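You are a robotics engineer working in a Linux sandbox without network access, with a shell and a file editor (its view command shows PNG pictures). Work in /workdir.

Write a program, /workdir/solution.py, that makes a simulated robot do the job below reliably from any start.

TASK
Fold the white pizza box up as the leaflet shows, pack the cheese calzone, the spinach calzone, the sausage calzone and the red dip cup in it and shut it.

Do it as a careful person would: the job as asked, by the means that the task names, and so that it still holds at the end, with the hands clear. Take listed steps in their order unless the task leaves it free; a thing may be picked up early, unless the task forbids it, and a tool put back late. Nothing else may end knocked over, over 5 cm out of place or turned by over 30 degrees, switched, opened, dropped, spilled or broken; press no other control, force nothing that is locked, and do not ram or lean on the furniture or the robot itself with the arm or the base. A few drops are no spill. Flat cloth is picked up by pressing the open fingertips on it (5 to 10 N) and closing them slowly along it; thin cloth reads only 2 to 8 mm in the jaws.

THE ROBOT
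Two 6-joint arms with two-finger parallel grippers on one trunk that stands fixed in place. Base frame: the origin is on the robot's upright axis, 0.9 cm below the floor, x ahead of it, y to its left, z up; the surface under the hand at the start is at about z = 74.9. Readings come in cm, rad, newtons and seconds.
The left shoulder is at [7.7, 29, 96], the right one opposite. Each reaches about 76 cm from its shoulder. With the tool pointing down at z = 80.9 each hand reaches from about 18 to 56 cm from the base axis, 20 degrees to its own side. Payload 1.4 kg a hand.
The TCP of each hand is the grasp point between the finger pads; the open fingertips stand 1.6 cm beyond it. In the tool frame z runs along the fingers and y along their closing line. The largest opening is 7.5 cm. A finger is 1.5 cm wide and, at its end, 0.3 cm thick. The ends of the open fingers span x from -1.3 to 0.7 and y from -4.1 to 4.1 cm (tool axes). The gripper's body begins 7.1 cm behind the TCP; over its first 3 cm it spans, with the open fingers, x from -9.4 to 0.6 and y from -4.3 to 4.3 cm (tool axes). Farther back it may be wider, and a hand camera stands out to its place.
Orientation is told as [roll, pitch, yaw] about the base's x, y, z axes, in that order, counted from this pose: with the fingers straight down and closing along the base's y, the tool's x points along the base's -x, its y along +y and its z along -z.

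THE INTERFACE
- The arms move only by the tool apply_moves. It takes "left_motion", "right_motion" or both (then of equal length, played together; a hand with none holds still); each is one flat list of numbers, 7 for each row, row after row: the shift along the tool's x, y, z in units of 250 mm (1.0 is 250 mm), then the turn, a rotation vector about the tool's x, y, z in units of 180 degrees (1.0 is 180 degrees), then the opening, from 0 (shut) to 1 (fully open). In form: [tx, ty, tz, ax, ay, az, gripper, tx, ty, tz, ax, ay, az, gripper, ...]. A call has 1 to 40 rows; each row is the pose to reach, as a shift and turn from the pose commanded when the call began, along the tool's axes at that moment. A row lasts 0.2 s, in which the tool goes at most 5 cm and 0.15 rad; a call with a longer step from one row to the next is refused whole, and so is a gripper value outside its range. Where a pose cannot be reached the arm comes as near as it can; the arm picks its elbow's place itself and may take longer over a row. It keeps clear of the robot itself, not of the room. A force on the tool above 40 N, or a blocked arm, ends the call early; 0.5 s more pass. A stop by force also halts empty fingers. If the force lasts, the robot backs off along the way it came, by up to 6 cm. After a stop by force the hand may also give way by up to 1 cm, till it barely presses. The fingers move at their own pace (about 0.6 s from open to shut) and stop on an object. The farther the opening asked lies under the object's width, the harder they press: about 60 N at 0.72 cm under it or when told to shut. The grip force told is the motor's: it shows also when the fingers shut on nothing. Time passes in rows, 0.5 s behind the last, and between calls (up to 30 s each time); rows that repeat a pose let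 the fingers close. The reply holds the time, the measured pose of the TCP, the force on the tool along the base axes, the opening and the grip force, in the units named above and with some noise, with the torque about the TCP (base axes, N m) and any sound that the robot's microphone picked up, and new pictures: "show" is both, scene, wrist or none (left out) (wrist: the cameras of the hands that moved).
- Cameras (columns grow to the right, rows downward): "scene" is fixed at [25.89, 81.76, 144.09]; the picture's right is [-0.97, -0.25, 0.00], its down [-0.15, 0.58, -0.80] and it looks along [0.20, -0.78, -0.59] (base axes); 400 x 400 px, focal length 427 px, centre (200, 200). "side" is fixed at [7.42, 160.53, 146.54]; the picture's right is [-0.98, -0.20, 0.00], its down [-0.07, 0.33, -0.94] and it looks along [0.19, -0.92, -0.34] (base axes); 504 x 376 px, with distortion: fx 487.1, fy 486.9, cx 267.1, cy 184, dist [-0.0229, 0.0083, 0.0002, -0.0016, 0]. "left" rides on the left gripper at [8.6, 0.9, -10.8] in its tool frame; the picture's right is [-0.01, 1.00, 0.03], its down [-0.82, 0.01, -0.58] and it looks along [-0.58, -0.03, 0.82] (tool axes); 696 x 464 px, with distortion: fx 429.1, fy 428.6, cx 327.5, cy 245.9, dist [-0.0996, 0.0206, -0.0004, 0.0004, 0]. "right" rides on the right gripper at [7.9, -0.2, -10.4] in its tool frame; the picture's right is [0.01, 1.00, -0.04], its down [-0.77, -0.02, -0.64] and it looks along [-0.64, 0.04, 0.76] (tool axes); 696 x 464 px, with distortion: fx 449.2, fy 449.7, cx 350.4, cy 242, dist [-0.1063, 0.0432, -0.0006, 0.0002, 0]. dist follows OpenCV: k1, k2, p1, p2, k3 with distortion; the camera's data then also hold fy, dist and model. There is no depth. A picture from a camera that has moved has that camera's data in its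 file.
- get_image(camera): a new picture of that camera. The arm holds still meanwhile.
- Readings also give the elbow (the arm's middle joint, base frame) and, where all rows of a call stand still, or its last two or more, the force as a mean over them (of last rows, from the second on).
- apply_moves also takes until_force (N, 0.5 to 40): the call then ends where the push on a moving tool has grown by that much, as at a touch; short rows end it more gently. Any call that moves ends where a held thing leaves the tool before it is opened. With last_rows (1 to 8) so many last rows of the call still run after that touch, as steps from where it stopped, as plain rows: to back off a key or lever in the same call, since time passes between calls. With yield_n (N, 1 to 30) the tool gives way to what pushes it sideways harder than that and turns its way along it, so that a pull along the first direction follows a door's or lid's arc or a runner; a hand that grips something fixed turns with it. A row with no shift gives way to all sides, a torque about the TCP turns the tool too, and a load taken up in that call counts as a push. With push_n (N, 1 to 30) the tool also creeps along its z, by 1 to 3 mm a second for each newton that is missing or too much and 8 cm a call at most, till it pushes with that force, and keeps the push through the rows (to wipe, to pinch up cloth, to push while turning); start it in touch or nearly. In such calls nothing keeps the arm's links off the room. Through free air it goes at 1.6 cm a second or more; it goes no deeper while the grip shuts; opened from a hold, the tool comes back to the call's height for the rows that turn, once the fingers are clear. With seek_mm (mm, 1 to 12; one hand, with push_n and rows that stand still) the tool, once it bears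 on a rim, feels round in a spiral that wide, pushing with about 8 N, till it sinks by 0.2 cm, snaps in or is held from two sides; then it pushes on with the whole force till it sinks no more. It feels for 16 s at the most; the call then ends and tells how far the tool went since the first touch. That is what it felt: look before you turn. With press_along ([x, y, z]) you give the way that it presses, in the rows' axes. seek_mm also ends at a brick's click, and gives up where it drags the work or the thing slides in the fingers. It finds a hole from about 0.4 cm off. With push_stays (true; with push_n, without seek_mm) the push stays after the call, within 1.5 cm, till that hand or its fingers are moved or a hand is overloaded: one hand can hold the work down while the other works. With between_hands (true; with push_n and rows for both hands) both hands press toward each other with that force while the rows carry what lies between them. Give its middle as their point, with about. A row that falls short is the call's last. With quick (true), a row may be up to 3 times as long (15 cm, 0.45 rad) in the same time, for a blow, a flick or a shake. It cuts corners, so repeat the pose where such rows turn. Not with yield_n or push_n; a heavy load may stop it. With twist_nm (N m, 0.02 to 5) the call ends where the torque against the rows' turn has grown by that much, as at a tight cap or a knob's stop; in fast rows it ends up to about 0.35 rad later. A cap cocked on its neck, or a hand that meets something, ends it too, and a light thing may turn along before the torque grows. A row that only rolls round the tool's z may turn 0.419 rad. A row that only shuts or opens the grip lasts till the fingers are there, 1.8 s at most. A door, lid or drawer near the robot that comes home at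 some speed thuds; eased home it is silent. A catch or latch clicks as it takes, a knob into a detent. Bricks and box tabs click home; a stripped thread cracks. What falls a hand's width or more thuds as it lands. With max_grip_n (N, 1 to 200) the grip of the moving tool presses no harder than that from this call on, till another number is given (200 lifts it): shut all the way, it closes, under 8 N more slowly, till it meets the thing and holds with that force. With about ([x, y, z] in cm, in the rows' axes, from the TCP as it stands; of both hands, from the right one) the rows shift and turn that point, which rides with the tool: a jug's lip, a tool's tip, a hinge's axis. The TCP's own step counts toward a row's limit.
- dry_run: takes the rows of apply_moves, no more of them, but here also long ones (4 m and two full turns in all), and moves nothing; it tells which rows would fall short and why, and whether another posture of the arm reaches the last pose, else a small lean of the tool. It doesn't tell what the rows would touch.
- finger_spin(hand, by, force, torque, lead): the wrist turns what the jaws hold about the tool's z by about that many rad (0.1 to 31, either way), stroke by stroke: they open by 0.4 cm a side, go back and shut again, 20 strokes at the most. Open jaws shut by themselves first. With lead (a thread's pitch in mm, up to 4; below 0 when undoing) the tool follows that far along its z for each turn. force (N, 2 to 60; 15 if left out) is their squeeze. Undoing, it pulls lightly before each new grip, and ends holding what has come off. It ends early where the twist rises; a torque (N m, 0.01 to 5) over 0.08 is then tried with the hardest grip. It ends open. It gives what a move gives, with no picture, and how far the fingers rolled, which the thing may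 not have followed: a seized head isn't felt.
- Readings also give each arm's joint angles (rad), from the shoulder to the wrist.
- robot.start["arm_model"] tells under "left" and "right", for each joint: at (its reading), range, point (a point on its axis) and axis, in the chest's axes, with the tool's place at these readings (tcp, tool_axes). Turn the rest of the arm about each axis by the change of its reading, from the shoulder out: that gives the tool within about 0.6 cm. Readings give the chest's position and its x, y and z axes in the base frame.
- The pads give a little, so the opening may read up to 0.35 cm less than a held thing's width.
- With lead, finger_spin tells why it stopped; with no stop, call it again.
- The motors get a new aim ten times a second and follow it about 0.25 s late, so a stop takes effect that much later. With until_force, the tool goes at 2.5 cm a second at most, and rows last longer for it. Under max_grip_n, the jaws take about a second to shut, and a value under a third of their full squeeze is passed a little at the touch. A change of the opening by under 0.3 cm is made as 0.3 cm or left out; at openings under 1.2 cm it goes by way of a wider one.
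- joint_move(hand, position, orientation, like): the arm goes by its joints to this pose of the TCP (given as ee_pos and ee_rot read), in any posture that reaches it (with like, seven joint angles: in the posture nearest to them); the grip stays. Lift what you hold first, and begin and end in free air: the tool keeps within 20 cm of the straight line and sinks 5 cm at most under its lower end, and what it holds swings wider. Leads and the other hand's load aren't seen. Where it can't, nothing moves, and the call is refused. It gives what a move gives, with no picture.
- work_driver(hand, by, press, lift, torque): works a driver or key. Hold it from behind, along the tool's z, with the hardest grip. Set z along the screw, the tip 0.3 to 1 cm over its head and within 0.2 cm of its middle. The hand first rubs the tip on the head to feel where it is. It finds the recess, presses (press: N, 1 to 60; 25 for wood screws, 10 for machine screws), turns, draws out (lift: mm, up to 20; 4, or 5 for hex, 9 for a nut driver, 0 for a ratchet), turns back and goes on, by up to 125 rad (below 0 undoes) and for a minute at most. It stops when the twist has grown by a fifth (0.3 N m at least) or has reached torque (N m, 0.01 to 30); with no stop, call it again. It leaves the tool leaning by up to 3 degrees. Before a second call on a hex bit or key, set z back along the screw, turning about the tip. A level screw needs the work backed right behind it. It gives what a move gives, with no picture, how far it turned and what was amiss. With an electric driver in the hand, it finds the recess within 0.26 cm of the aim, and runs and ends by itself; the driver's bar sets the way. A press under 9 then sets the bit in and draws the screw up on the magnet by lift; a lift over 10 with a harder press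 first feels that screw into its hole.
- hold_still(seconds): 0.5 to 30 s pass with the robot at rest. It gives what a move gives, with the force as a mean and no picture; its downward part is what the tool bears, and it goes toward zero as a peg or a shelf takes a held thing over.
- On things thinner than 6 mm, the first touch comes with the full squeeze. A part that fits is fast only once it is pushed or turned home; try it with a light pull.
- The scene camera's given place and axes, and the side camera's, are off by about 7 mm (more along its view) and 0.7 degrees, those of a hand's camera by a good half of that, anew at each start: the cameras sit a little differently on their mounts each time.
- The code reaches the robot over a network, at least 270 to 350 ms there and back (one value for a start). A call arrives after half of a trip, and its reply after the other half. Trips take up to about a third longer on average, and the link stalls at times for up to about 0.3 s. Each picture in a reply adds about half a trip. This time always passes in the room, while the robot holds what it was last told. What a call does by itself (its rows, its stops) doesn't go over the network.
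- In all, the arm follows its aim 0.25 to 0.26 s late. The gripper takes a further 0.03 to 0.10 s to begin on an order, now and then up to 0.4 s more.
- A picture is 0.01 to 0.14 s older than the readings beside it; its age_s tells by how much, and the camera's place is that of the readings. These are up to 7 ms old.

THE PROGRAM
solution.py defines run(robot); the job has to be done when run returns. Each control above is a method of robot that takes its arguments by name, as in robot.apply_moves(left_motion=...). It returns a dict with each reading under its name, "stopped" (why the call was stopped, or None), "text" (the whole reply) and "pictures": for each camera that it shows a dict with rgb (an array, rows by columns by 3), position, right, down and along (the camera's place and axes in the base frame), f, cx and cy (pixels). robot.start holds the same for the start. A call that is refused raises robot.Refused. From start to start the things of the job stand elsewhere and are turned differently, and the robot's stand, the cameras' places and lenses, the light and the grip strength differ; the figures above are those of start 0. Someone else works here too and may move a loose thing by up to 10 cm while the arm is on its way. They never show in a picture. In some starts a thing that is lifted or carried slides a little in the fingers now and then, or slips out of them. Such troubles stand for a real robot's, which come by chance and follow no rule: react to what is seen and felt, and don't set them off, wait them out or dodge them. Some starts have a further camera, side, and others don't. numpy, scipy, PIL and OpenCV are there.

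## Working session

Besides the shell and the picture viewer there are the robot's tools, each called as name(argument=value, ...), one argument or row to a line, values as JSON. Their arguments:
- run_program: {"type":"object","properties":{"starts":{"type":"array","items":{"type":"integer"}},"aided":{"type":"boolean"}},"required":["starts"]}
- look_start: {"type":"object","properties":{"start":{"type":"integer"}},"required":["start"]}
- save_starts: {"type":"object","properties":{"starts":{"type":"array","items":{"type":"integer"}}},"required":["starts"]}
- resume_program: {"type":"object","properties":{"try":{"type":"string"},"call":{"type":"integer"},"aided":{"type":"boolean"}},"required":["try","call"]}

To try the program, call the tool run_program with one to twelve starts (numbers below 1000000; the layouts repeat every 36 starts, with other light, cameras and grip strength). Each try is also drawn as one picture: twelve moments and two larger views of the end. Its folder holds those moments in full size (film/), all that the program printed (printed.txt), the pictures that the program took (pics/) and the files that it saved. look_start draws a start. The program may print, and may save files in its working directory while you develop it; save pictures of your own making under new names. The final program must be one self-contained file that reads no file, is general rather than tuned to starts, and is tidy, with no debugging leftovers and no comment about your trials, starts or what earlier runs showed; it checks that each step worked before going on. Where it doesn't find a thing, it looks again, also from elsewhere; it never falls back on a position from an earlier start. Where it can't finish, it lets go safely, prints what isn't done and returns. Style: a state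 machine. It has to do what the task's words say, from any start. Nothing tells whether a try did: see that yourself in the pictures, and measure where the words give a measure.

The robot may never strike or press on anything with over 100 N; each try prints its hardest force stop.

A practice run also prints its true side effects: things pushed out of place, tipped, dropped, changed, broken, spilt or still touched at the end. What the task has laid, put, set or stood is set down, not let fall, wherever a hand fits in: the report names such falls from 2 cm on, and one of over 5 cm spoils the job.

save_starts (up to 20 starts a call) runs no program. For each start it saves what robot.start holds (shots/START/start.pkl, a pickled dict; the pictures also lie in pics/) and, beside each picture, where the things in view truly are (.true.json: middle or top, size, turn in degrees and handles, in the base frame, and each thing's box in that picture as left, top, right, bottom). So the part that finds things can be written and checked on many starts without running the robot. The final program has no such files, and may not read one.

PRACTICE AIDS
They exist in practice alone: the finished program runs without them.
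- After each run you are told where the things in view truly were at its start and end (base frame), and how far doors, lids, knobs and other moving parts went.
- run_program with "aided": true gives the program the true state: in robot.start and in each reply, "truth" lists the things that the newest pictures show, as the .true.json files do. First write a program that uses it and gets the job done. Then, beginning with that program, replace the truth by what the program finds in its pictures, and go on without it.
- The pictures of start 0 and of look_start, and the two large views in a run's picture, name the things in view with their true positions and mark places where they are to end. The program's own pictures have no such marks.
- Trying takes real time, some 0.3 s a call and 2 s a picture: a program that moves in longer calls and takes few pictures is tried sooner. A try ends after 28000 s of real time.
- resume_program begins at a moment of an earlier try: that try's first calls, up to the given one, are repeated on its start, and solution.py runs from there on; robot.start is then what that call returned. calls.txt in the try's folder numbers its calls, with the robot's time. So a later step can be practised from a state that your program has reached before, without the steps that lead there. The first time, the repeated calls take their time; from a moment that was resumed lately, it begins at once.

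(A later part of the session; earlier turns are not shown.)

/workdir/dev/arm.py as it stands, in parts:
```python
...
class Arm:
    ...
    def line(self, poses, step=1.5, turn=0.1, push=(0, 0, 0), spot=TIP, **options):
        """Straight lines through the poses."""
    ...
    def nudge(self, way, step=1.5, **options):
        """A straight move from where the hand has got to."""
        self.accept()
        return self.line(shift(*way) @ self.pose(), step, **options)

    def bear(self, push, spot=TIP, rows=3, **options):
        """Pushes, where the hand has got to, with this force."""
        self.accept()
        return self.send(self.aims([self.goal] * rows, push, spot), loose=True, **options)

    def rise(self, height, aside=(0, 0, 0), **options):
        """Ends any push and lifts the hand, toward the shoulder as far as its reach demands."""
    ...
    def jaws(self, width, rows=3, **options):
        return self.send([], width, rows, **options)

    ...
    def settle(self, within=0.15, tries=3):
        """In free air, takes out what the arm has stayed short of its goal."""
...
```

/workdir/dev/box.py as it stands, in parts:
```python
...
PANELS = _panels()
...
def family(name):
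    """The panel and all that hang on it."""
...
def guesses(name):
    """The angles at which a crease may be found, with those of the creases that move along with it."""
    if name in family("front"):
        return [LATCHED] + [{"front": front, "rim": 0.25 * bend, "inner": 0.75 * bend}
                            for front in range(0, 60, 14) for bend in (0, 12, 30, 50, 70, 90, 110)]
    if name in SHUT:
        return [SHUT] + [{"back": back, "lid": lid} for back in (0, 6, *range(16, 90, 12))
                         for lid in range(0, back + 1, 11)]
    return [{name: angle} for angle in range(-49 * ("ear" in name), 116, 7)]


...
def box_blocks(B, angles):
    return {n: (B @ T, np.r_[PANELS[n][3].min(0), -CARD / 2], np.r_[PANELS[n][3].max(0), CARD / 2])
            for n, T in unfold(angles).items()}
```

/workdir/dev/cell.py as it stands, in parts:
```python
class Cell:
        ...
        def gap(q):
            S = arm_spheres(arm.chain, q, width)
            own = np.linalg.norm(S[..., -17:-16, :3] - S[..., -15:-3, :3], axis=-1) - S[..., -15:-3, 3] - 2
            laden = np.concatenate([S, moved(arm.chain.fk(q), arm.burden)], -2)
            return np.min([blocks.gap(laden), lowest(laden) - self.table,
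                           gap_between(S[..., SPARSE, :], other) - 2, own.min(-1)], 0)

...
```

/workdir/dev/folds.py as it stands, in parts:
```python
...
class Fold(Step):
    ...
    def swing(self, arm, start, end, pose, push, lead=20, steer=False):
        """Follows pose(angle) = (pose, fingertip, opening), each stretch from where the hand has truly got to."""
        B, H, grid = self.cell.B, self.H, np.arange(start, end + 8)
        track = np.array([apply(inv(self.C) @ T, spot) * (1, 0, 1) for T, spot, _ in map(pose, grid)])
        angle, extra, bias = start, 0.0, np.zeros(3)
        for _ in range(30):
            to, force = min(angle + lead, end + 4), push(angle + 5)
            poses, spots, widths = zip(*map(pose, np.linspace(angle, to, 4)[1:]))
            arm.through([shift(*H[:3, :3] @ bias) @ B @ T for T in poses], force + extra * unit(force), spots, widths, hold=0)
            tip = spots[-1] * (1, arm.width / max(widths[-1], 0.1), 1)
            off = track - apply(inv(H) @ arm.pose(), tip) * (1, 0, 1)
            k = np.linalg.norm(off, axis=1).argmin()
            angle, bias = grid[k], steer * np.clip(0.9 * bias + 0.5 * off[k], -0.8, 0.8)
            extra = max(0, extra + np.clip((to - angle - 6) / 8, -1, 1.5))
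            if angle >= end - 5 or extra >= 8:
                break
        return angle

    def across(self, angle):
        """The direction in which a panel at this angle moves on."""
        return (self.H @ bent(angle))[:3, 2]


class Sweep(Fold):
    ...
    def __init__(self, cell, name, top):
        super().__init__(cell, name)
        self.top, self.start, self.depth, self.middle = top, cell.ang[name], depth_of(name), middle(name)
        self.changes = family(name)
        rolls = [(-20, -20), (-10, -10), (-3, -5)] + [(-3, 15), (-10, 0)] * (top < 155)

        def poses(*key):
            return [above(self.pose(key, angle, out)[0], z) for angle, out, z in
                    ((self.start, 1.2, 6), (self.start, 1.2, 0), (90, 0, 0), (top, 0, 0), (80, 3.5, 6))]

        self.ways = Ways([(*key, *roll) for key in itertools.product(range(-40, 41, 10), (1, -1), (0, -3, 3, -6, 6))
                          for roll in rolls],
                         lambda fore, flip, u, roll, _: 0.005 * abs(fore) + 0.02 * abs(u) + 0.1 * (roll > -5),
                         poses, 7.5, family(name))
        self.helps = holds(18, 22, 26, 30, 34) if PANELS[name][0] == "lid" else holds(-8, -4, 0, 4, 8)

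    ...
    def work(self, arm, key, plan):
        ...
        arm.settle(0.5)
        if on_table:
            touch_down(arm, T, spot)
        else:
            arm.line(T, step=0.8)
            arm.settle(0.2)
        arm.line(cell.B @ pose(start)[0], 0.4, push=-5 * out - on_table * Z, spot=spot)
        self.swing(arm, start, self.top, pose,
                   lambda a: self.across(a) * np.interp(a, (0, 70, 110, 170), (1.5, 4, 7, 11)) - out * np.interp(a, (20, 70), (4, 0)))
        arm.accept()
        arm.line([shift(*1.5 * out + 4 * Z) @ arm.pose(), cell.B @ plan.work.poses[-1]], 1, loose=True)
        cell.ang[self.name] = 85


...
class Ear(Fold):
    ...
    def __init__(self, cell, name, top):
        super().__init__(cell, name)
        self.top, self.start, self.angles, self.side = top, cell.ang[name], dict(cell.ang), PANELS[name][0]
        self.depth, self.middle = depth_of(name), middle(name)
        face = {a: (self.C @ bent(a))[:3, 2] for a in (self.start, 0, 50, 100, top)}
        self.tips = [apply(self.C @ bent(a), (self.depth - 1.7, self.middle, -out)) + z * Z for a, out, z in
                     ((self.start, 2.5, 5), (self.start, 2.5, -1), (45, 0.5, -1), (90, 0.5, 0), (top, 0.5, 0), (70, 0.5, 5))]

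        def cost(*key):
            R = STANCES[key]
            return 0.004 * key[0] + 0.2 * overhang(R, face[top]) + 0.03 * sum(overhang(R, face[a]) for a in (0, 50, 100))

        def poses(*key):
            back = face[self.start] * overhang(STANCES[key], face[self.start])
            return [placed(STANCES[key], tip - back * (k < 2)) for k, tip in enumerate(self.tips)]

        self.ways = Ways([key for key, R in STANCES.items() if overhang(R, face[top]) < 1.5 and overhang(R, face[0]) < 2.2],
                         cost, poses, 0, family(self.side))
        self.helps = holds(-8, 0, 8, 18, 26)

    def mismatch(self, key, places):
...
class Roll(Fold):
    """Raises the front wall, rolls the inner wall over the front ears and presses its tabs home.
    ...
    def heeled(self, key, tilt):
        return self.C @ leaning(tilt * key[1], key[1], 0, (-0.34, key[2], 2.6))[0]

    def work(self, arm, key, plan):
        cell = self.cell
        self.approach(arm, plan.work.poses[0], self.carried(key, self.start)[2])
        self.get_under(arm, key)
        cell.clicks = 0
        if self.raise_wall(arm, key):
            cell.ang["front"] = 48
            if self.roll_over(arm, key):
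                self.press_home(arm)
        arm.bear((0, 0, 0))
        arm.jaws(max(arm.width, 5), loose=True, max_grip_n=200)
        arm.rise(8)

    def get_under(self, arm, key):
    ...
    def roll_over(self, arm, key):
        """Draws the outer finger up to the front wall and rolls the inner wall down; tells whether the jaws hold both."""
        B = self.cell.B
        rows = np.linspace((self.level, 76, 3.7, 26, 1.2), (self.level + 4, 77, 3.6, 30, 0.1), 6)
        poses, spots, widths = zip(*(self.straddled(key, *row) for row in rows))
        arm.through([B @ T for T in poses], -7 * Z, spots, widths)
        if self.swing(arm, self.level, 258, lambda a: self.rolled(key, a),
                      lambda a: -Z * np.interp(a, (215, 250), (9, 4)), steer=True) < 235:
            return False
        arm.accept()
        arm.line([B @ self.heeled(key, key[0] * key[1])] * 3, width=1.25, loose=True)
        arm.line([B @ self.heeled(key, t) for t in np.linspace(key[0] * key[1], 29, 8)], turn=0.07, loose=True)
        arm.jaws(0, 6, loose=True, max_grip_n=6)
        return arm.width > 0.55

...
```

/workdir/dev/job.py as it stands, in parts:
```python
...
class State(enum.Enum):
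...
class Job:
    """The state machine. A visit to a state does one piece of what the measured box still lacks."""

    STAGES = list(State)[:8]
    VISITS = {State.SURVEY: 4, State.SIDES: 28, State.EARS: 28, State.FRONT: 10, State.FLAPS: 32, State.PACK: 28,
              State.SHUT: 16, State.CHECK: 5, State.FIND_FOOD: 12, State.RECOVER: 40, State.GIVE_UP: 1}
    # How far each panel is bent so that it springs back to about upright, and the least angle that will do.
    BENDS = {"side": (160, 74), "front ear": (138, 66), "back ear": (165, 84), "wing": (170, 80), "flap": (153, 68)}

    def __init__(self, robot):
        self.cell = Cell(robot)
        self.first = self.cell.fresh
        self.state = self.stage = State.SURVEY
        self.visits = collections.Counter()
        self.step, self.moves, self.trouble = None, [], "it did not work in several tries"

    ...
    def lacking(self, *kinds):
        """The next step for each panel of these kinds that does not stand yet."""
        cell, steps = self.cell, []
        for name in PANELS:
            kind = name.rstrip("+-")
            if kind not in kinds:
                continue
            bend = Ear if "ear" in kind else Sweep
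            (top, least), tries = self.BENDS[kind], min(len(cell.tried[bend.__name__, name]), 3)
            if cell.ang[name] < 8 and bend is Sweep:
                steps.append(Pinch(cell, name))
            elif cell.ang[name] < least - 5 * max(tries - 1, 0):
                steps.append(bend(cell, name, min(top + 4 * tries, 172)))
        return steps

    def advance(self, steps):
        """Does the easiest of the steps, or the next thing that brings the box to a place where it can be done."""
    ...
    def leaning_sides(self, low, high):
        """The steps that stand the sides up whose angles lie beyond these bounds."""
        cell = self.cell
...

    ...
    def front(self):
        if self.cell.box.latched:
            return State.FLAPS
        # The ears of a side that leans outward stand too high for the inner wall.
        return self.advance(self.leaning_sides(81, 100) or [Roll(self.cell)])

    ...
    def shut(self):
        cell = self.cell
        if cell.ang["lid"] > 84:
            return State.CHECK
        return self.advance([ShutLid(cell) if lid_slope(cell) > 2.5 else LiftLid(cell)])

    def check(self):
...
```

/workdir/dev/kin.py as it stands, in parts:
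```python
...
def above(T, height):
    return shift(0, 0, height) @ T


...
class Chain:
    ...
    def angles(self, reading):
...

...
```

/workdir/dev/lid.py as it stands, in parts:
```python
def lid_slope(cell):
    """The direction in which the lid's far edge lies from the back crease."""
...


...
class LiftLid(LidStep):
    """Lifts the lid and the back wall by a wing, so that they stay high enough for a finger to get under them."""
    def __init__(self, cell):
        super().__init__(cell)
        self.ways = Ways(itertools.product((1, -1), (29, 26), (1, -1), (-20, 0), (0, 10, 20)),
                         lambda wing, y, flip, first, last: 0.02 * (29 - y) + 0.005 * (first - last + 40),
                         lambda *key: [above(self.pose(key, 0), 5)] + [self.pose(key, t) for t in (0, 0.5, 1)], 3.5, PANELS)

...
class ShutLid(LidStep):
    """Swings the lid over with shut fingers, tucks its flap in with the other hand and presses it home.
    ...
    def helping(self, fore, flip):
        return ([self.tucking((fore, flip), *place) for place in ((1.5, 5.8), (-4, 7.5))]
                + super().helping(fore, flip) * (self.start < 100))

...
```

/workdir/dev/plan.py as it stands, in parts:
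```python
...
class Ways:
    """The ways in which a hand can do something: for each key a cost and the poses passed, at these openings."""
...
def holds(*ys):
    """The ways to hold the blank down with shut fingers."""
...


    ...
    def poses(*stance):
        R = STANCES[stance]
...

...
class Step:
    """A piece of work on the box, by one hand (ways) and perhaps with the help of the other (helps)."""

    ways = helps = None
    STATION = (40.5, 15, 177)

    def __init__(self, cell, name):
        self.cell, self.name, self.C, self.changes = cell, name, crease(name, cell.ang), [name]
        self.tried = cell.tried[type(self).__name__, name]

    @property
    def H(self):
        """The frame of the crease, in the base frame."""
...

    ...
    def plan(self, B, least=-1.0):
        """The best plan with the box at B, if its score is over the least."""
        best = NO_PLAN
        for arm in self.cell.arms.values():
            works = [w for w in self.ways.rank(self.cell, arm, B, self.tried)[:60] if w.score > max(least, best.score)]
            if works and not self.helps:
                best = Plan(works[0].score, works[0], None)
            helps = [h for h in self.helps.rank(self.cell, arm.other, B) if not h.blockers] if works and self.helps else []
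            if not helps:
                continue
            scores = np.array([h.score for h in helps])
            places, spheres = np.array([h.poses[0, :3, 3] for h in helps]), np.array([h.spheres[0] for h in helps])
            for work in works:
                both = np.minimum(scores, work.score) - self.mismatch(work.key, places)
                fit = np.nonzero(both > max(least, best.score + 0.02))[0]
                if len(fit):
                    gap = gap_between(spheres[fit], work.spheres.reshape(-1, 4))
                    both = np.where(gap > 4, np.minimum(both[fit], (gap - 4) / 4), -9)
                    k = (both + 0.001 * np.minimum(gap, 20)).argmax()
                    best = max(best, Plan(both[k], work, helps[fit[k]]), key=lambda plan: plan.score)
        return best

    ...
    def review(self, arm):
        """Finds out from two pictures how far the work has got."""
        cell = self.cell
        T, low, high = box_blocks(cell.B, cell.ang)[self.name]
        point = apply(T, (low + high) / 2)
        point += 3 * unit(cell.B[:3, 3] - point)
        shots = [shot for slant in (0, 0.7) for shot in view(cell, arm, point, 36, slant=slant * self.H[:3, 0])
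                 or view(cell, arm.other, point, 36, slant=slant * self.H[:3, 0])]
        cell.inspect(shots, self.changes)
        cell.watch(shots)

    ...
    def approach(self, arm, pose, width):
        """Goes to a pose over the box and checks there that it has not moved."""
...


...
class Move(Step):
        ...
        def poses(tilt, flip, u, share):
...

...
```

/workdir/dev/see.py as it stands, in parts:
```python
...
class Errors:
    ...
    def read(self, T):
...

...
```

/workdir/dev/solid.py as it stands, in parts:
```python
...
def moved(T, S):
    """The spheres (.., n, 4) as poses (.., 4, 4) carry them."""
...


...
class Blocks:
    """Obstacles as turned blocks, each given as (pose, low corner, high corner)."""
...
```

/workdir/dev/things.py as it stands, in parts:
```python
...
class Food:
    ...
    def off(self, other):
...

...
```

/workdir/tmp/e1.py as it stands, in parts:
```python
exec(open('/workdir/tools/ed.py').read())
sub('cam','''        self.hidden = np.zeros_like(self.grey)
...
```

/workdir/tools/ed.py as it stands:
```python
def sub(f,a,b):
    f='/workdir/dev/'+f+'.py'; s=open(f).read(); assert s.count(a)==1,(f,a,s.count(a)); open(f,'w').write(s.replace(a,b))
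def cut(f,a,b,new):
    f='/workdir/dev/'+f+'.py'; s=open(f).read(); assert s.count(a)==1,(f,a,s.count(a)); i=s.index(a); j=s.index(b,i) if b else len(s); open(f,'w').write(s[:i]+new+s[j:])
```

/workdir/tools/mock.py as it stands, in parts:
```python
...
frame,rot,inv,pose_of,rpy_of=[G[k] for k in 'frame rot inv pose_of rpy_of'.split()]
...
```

```bash
cd /workdir && cat > /tmp/e2.py <<'E'
exec(open('/workdir/tools/ed.py').read())
sub('plan', "    ways = helps = None\n", "    ways = helps = swept = None\n")
sub('plan', "            for work in works:\n", "            if self.swept:\n                scores -= 9 * (self.swept.gap(moved(inv(B), spheres)) < 1.5)\n            for work in works:\n")
sub('folds', '''        angle, extra, bias = start, 0.0, np.zeros(3)
''', '''        angle, extra, bias, stuck = start, 0.0, np.zeros(3), 0
''')
sub('folds', '''            angle, bias = grid[k], steer * np.clip(0.9 * bias + 0.5 * off[k], -0.8, 0.8)
            extra = max(0, extra + np.clip((to - angle - 6) / 8, -1, 1.5))
            if angle >= end - 5 or extra >= 8:
''', '''            stuck = (stuck + 1) * (extra == 9 and grid[k] < angle + 2)
            angle, bias = grid[k], steer * np.clip(0.9 * bias + 0.5 * off[k], -0.8, 0.8)
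            extra = np.clip(extra + np.clip((to - angle - 6) / 8, -1, 1.5), 0, 9)
            if angle >= end - 5 or stuck == 3:
''')
sub('folds', '''    def across(self, angle):''', '''    def passes(self, *angles):
        """The panel, with all that hangs on it, at these angles."""
        return Blocks([box_blocks(np.eye(4), {**self.cell.ang, self.name: a})[n] for a in angles for n in family(self.name)])

    def across(self, angle):''')
sub('folds', "        self.changes = family(name)\n", "        self.changes, self.swept = family(name), self.passes(100, 125, 150, top)\n")
sub('folds', "out * np.interp(a, (20, 70), (4, 0)))", "out * np.interp(a, (35, 75), (6.5, 0)))")
sub('folds', "        self.helps = holds(-8, 0, 8, 18, 26)\n", "        self.helps, self.swept = holds(-8, 0, 8, 18, 26), self.passes(45, 90, 120, top)\n")
cut('folds', '''        arm.jaws(0, 6, loose=True, max_grip_n=6)
''', None, '''        return 0.55 < arm.width < 2

    def press_home(self, arm):
        """Holds the double wall loosely between the jaws and rubs its top down with the heel of the hand."""
        along = self.H[:3, 1]
        for force in (24, 26, 28):
            arm.jaws(0.86, 5, loose=True)
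            arm.bear(-force * Z, self.HEEL)
            for way in (2, -2, -2, 2):
                arm.nudge(way * along, 0.3, push=4 * way * along - force * Z, spot=self.HEEL, loose=True)
            if self.cell.clicks >= 2:
                break
            # A firm squeeze brings the tabs over their slots.
            arm.bear(-8 * Z, self.HEEL, width=0.3)
            arm.jaws(0.3, loose=True)

    def let_go(self, arm):
        arm.bear((0, 0, 0))
        arm.jaws(max(arm.width, 5), loose=True)
        arm.rise(8)


class Latch(Roll):
    """Presses the tabs home where the front wall stays rolled without their having clicked."""

    def __init__(self, cell):
        Step.__init__(self, cell, "front")
        self.ways = Ways([(0, s, u * s) for s in (1, -1) for u in (2, 3.5, 5)], lambda fore, flip, u: 0.02 * abs(u),
                         lambda *key: [above(self.heeled(key, 29), z) for z in (6, 0)], 4, PANELS)
        self.helps = holds(1, 4)

    def work(self, arm, key, plan):
        self.approach(arm, plan.work.poses[0], 4)
        arm.line(self.cell.B @ above(plan.work.poses[1], 0.8), step=1)
        arm.settle(0.3)
        self.press_home(arm)
        self.let_go(arm)
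''')
sub('folds', '''        arm.bear((0, 0, 0))
        arm.jaws(max(arm.width, 5), loose=True, max_grip_n=200)
        arm.rise(8)
''', '''        self.let_go(arm)
''')
sub('box', "range(-49 *", "range(-63 *")
sub('lid', "* (self.start < 100))", "* int(self.start < 100))")
sub('lid', "(-20, 0), (0, 10, 20)),", "(-20, 0), (0, 10, 20, 35)),")
sub('lid', "0.005 * (first - last + 40)", "0.005 * (first - last + 55)")
sub('job', '"side": (160, 74), "front ear": (138, 66)', '"side": (174, 83), "front ear": (148, 70)')
sub('job', "min(top + 4 * tries, 172)", "min(top + 4 * tries, max(top + 4, 172))")
sub('job', '''        if self.cell.box.latched:
            return State.FLAPS
''', '''        cell = self.cell
        if cell.box.latched:
            return State.FLAPS if cell.clicks >= 2 or len(cell.tried["Latch", "front"]) > 1 else self.advance([Latch(cell)])
''')
sub('job', "self.leaning_sides(81, 100) or [Roll(self.cell)]", "self.leaning_sides(83, 100) or [Roll(cell)]")
sub('job', '''        return self.advance([ShutLid(cell) if lid_slope(cell) > 2.5 else LiftLid(cell)])
''', '''        lifted = lid_slope(cell) > 4 or len(cell.tried["LiftLid", "lid"]) > 2 * len(cell.tried["ShutLid", "lid"]) + (lid_slope(cell) < 1)
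        return self.advance([ShutLid(cell) if lifted else LiftLid(cell)])
''')
E
python3 /tmp/e2.py; sed -n 30,100p tools/mock.py | cut -c1-220; ./mk x3 && timeout 550 python3 tools/mock.py 1 5 7 9 12 15 22 26 2>&1 | tail -9 | cut -c1-300
```

```text
        s.T={h:pose_of(s.start[h+'_ee_pos'],s.start[h+'_ee_rot']) for h in('left','right')}; s.w={h:7.5 for h in s.T}
        s.M={}; s.held={h:0 for h in s.T}
        for h in s.T:
            p=s.start['pictures'][h]; s.M[h]=inv(pose_of(o[h+'_ee_pos'],o[h+'_ee_rot']))@frame(np.array([p['right'],p['down'],p['along']]).T,p['position'])
        s.ch={h:G['Chain'](h,s.start['arm_model'][h]) for h in s.T}; s.q={h:s.ch[h].ik(s.T[h])[0] for h in s.T}; s.cmd=dict(s.T); s.t=0
    def reply(s,cams=()):
        o=dict(stopped=None,text='',truth=s.start['truth'],pictures={},clock=s.t)
        for h,T in s.T.items():
            o.update({h+'_ee_pos':T[:3,3].tolist(),h+'_ee_rot':rpy_of(T).tolist(),h+'_grip_width':s.w[h],h+'_gripper_force':10.,h+'_contact_force':[0,0,0]})
        for c in cams:
            p=dict(s.start['pictures'][c])
            if c in s.T: C=s.T[c]@s.M[c]; p.update(position=C[:3,3],right=C[:3,0],down=C[:3,1],along=C[:3,2])
            o['pictures'][c]=p
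        return o
    def apply_moves(s,show='none',**kw):
        hs=[h for h in s.T if h+'_motion' in kw]
        for h in hs:
            R=np.array(kw[h+'_motion']).reshape(-1,7); assert len(R)<=40 and 0<=R[:,6].min() and R[:,6].max()<=1, R[:,6]; last=np.eye(4)
            for r in R:
                D=frame(rot(r[3:6]*np.pi),r[:3]*25); d,a=G['apart'](D,last); last=D
                if d>5.001 or a>.1501: raise s.Refused('step')
                q=s.ch[h].ik(s.cmd[h]@D)[0]; dead=G['Arm'].DEAD+.00055*np.abs(s.ch[h].jacobian(q)[2]); q=q+G['Arm'].SAG; s.q[h]=np.clip(s.q[h],q-dead,q+dead)
            s.cmd[h]=s.cmd[h]@D; s.T[h]=s.ch[h].fk(s.q[h]); s.w[h]=R[-1,6]*7.5
            if 'max_grip_n' in kw: s.held[h]={4:4.7,12:5.8,18:5.8,20:.9,6:1.0,200:0}.get(kw['max_grip_n'],.28)
            s.w[h]=max(s.w[h],s.held[h])
        s.t+=len(R)*.2+.9
        return s.reply(hs*(show in('wrist','both'))+['scene']*(show in('scene','both')))
    def joint_move(s,hand,position,orientation,like): s.cmd[hand]=pose_of(position,orientation); return s.reply()
    def get_image(s,camera): return s.reply([camera])
    def hold_still(s,seconds): return s.reply()
if __name__=='__main__':
    for i in sys.argv[1:]:
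        LAY=int(i)%36; G['run'](Mock(i)); open(f'/workdir/tmp/mock{i}.txt','w').write('\n'.join(G['R'].lines)+'\n')
        if not G['ECHO']:
            L=G['R'].lines; print(i,L[-1],'moves',sum(' Move ' in l or ' Drag ' in l for l in L),'carries',sum(' Carry ' in l for l in L),*dict.fromkeys(l.split('] ',1)[1][:400] for l in L if 'FAULT' in l or 'ERROR' in l
     if names: W.ang.update(G['LATCHED'] if n=='Roll' else {'back':6} if n=='LiftLid' else G['SHUT'] if names[0]=='lid' else {name
26 [309] END FRONT faults 0 cpu 25 moves 4 carries 1 ERROR   File "solution.py", line 2614, in g
     try: f(s, plan)
   File "solution.py", line 1496, in perform
     self.review(arm)
   File "solution.py", line 1506, in review
     cell.inspect(shots, self.changes)
   File "/workdir/tools/mock.py", line 19, in _inspect
     if names: W.ang.update(G['LATCHED'] if n=='Roll' else {'back':6} if n=='LiftLid' else G['SHUT'] if names[0]=='lid' else {name
```

```bash
cd /workdir && sed -n 10,26p tools/mock.py | cut -c1-420
```

```text
TAB=pickle.load(open('/workdir/tools/tables.pkl','rb')) if os.path.exists('/workdir/tools/tables.pkl') else {}
def _find(W,*a,**k):
    b=W.robot.b
    if not W.edges: W.box.B=frame(G['rz'](np.radians(b['yaw'])),b['centre'])
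def _watch(W,shots=None):
    if not W.food and not any(len(a.burden) for a in W.arms.values()): W.food=[G['Food']('cup' if 'cup' in n else 'calzone',np.array(t['centre'][:2]),np.radians(t['yaw']),.3,1) for n,t in W.robot.food.items()]
def _inspect(W,shots,names):
    s=G['J'].step; n=type(s).__name__
    if len(shots)<2: G['R'].say('FAULT few views',len(shots),n,names)
    if names: W.ang.update(G['LATCHED'] if n=='Roll' else {'back':6} if n=='LiftLid' else G['SHUT'] if names[0]=='lid' else {names[0]:19 if n=='Pinch' else 87 if n=='Move' else .655*(s.top-5)-11.5})
C=G['Cell']; C.find_box=_find; C.study=lambda *a:True; C.inspect=_inspect; C.watch=_watch; C.food_missing=lambda W:False; G['tool_offset']=lambda s:np.eye(4); G['Map']=lambda *a:None
G['find_edges']=lambda m,p:TAB[LAY]
_s=G['Shot']; _s.hide=_s.hide_block=lambda *a:None
_a=G['Arm'].aims; G['Arm'].aims=lambda s,Q,push=(0,0,0),spot=None:_a(s,Q)
class Mock:
    class Refused(Exception): pass
    def __init__(s,i):
```

```bash
cd /workdir && python3 - <<'E'
s=open('tools/mock.py').read()
s=s.replace("G['LATCHED'] if n=='Roll' else","G['LATCHED'] if n in('Roll','Latch') else").replace(".655*(s.top-5)-11.5})",".5*s.top+4})\n    W.clicks+=n in('Roll','Latch')")
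open('tools/mock.py','w').write(s)
E
(timeout 550 python3 tools/mock.py 1 5 7 9 2>&1 | cut -c1-200 | head -12) & (timeout 550 python3 tools/mock.py 12 15 22 26 2>&1 | cut -c1-200 | head -12); wait; grep -hE "Sweep s|Latch|Roll|Lid" tmp/mock{1,22,12}.txt | cut -c1-90
```

```text
12 [517] END CHECK faults 0 cpu 33 moves 4 carries 5
15 [508] END CHECK faults 0 cpu 23 moves 3 carries 5
22 [529] END CHECK faults 0 cpu 43 moves 2 carries 7
26 [488] END PACK faults 3 cpu 36 moves 4 carries 4 FAULT PACK a calzone is out of reach
1 [526] END CHECK faults 0 cpu 32 moves 3 carries 6
5 [557] END CHECK faults 0 cpu 75 moves 7 carries 6
7 [526] END CHECK faults 0 cpu 58 moves 5 carries 5
9 [517] END CHECK faults 0 cpu 27 moves 4 carries 5
[55] 33 Sweep s+ l(20,1,0,-20,-20) r(-6,4,30,90,225) v0.70 sw178/8 ^0 s+=0(91) be+=0(0) | 
[91] 69 Sweep s- r(40,-1,-6,-10,-10) l(6,0,30,270,180) v0.41 sw176/8 ^0 s-=0(91) be-=0(0) 
[263] 207 Roll front l(0,1,5) r(6,4,30,90,270) v0.56 sw175/8 sw262/5 ^0 front=-0(90) rim=-
[300] 263 Latch front l(0,1,5) r(0,4,30,90,270) v0.38 ^0 front=-0(90) rim=-0(86) inner=0(9
[493] 478 LiftLid lid r(1,29,1,-20,0) l(-20,1) v0.82 ^0 back=-0(6) lid=0(0) flap=0(80) w+=
[521] 493 ShutLid lid r(20,-1,-4,13) l(-10,1) v0.84 ^0 back=-0(88) lid=0(90) flap=0(80) w+
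[67] 45 Sweep s- l(-20,-1,-3,-3,-5) r(6,8,15,45,315) v0.55 sw177/8 ^0 s-=0(91) be-=0(0) | 
[89] 67 Sweep s+ l(20,1,0,-3,-5) r(0,8,42,90,225) v0.36 sw178/8 ^0 s+=0(91) be+=0(0) | 41.
[232] 176 Roll front l(0,1,5) r(0,4,42,45,225) v0.37 sw175/8 sw262/5 ^0 front=-0(90) rim=-
[291] 254 Latch front l(0,1,2) r(0,4,15,45,180) v0.64 ^0 front=-0(90) rim=-0(86) inner=0(9
[496] 481 LiftLid lid r(1,29,1,-20,0) l(-10,1) v0.82 ^0 back=-0(6) lid=0(0) flap=0(80) w+=
[524] 496 ShutLid lid r(30,-1,0,10) l(-10,1) v0.79 ^0 back=-0(88) lid=0(90) flap=0(80) w+=
[54] 32 Sweep s- r(40,-1,0,-10,-10) l(6,-4,30,270,225) v0.62 sw179/8 ^0 s-=0(91) be-=0(0) 
[96] 75 Sweep s+ l(40,-1,0,-10,-10) r(0,8,30,45,180) v0.46 sw178/8 ^0 s+=0(91) be+=0(0) | 
[245] 190 Roll front l(0,1,5) r(0,1,42,90,270) v0.47 sw175/8 sw262/5 ^0 front=0(90) rim=0(
[290] 253 Latch front l(0,1,2) r(0,4,15,45,180) v0.64 ^0 front=0(90) rim=0(86) inner=0(94)
[484] 469 LiftLid lid r(1,29,1,-20,0) l(-20,1) v0.82 ^0 back=0(6) lid=0(0) flap=0(80) w+=0
[512] 484 ShutLid lid r(20,-1,0,11.5) l(-10,1) v0.88 ^0 back=0(88) lid=0(90) flap=0(80) w+
```

```bash
cd /workdir && python3 - <<'E'
exec(open('/workdir/tools/ed.py').read())
sub('lid', "0.005 * (first - last + 55)", "0.004 * (first + 20) + 0.01 * (35 - last)")
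E
./blob 081_start7 667 && ./mk blob x3 && timeout 550 python3 tools/mock.py 1 2>&1 | cut -c1-200 | head -12; grep -h Lid tmp/mock1.txt | cut -c1-80
```

```text
/workdir/runs/081_start7 667 2094.9
[20] SURVEY [44.6 11.2 73.4] 159 ([44.6, 11.2, 73.4], 159.0) inland 20.4 ca[ 60. -38.] ca[69. 30.] ca[32. 38.] cu[ 30. -40.] [0. 0. 0.] [0. 0. 0.]
[33] 20 Pinch s+ r(-20,1,6,46)  v0.71 ^0 s+=0(19) be+=0(0) | 44.6 11.2 159
[55] 33 Sweep s+ l(20,1,0,-20,-20) r(-6,4,30,90,225) v0.70 sw178/8 ^0 s+=0(91) be+=0(0) | 44.6 11.2 159
[69] 55 Pinch s- r(40,-1,-3,46)  v0.52 ^0 s-=0(19) be-=0(0) | 44.6 11.2 159
[91] 69 Sweep s- r(40,-1,-6,-10,-10) l(6,0,30,270,180) v0.41 sw176/8 ^0 s-=0(91) be-=0(0) | 44.6 11.2 159
[105] 91 Pinch inner l(0,1,2.5,46)  v0.96 ^0 inner=0(19) rim=-0(0) | 44.6 11.2 159
[123] 105 Ear fe+ l(15,270,270) r(-6,26,0,0,180) v0.91 sw152/6 ^0 fe+=-0(78) s+=0(91) | 44.6 11.2 159
[141] 123 Ear be- r(30,90,270) l(0,-8,15,270,225) v0.73 sw169/7 ^0 be-=0(86) s-=0(91) | 44.6 11.2 159
[150] 141 Move s+ l(0,-1,0,1)  v1.00 ^0 s+=0(87) be+=0(0) | 45.5 15.0 177
[168] 150 Ear fe- l(15,0,270) r(-6,26,15,45,180) v0.88 sw152/6 ^0 fe-=0(78) s-=0(91) | 45.5 15.0 177
[187] 168 Ear be+ l(0,0,90) r(-6,26,42,90,225) v0.83 sw168/7 ^0 be+=0(86) s+=0(87) | 45.5 15.0 177
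[199] 187 Carry calzone [32. 38.] l(0,0,0,0,0,1) v0.89 to [ 11.1 -29.5]153 w4.7 d[-0.1  0.  -0. ] seen [ 11.1 -29.5] 1.0
[493] 478 LiftLid lid r(1,29,1,-20,0) l(-30,1) v0.65 ^0 back=-0(6) lid=0(0) flap
[521] 493 ShutLid lid r(20,-1,-4,13) l(-10,1) v0.84 ^0 back=-0(88) lid=0(90) fla
```

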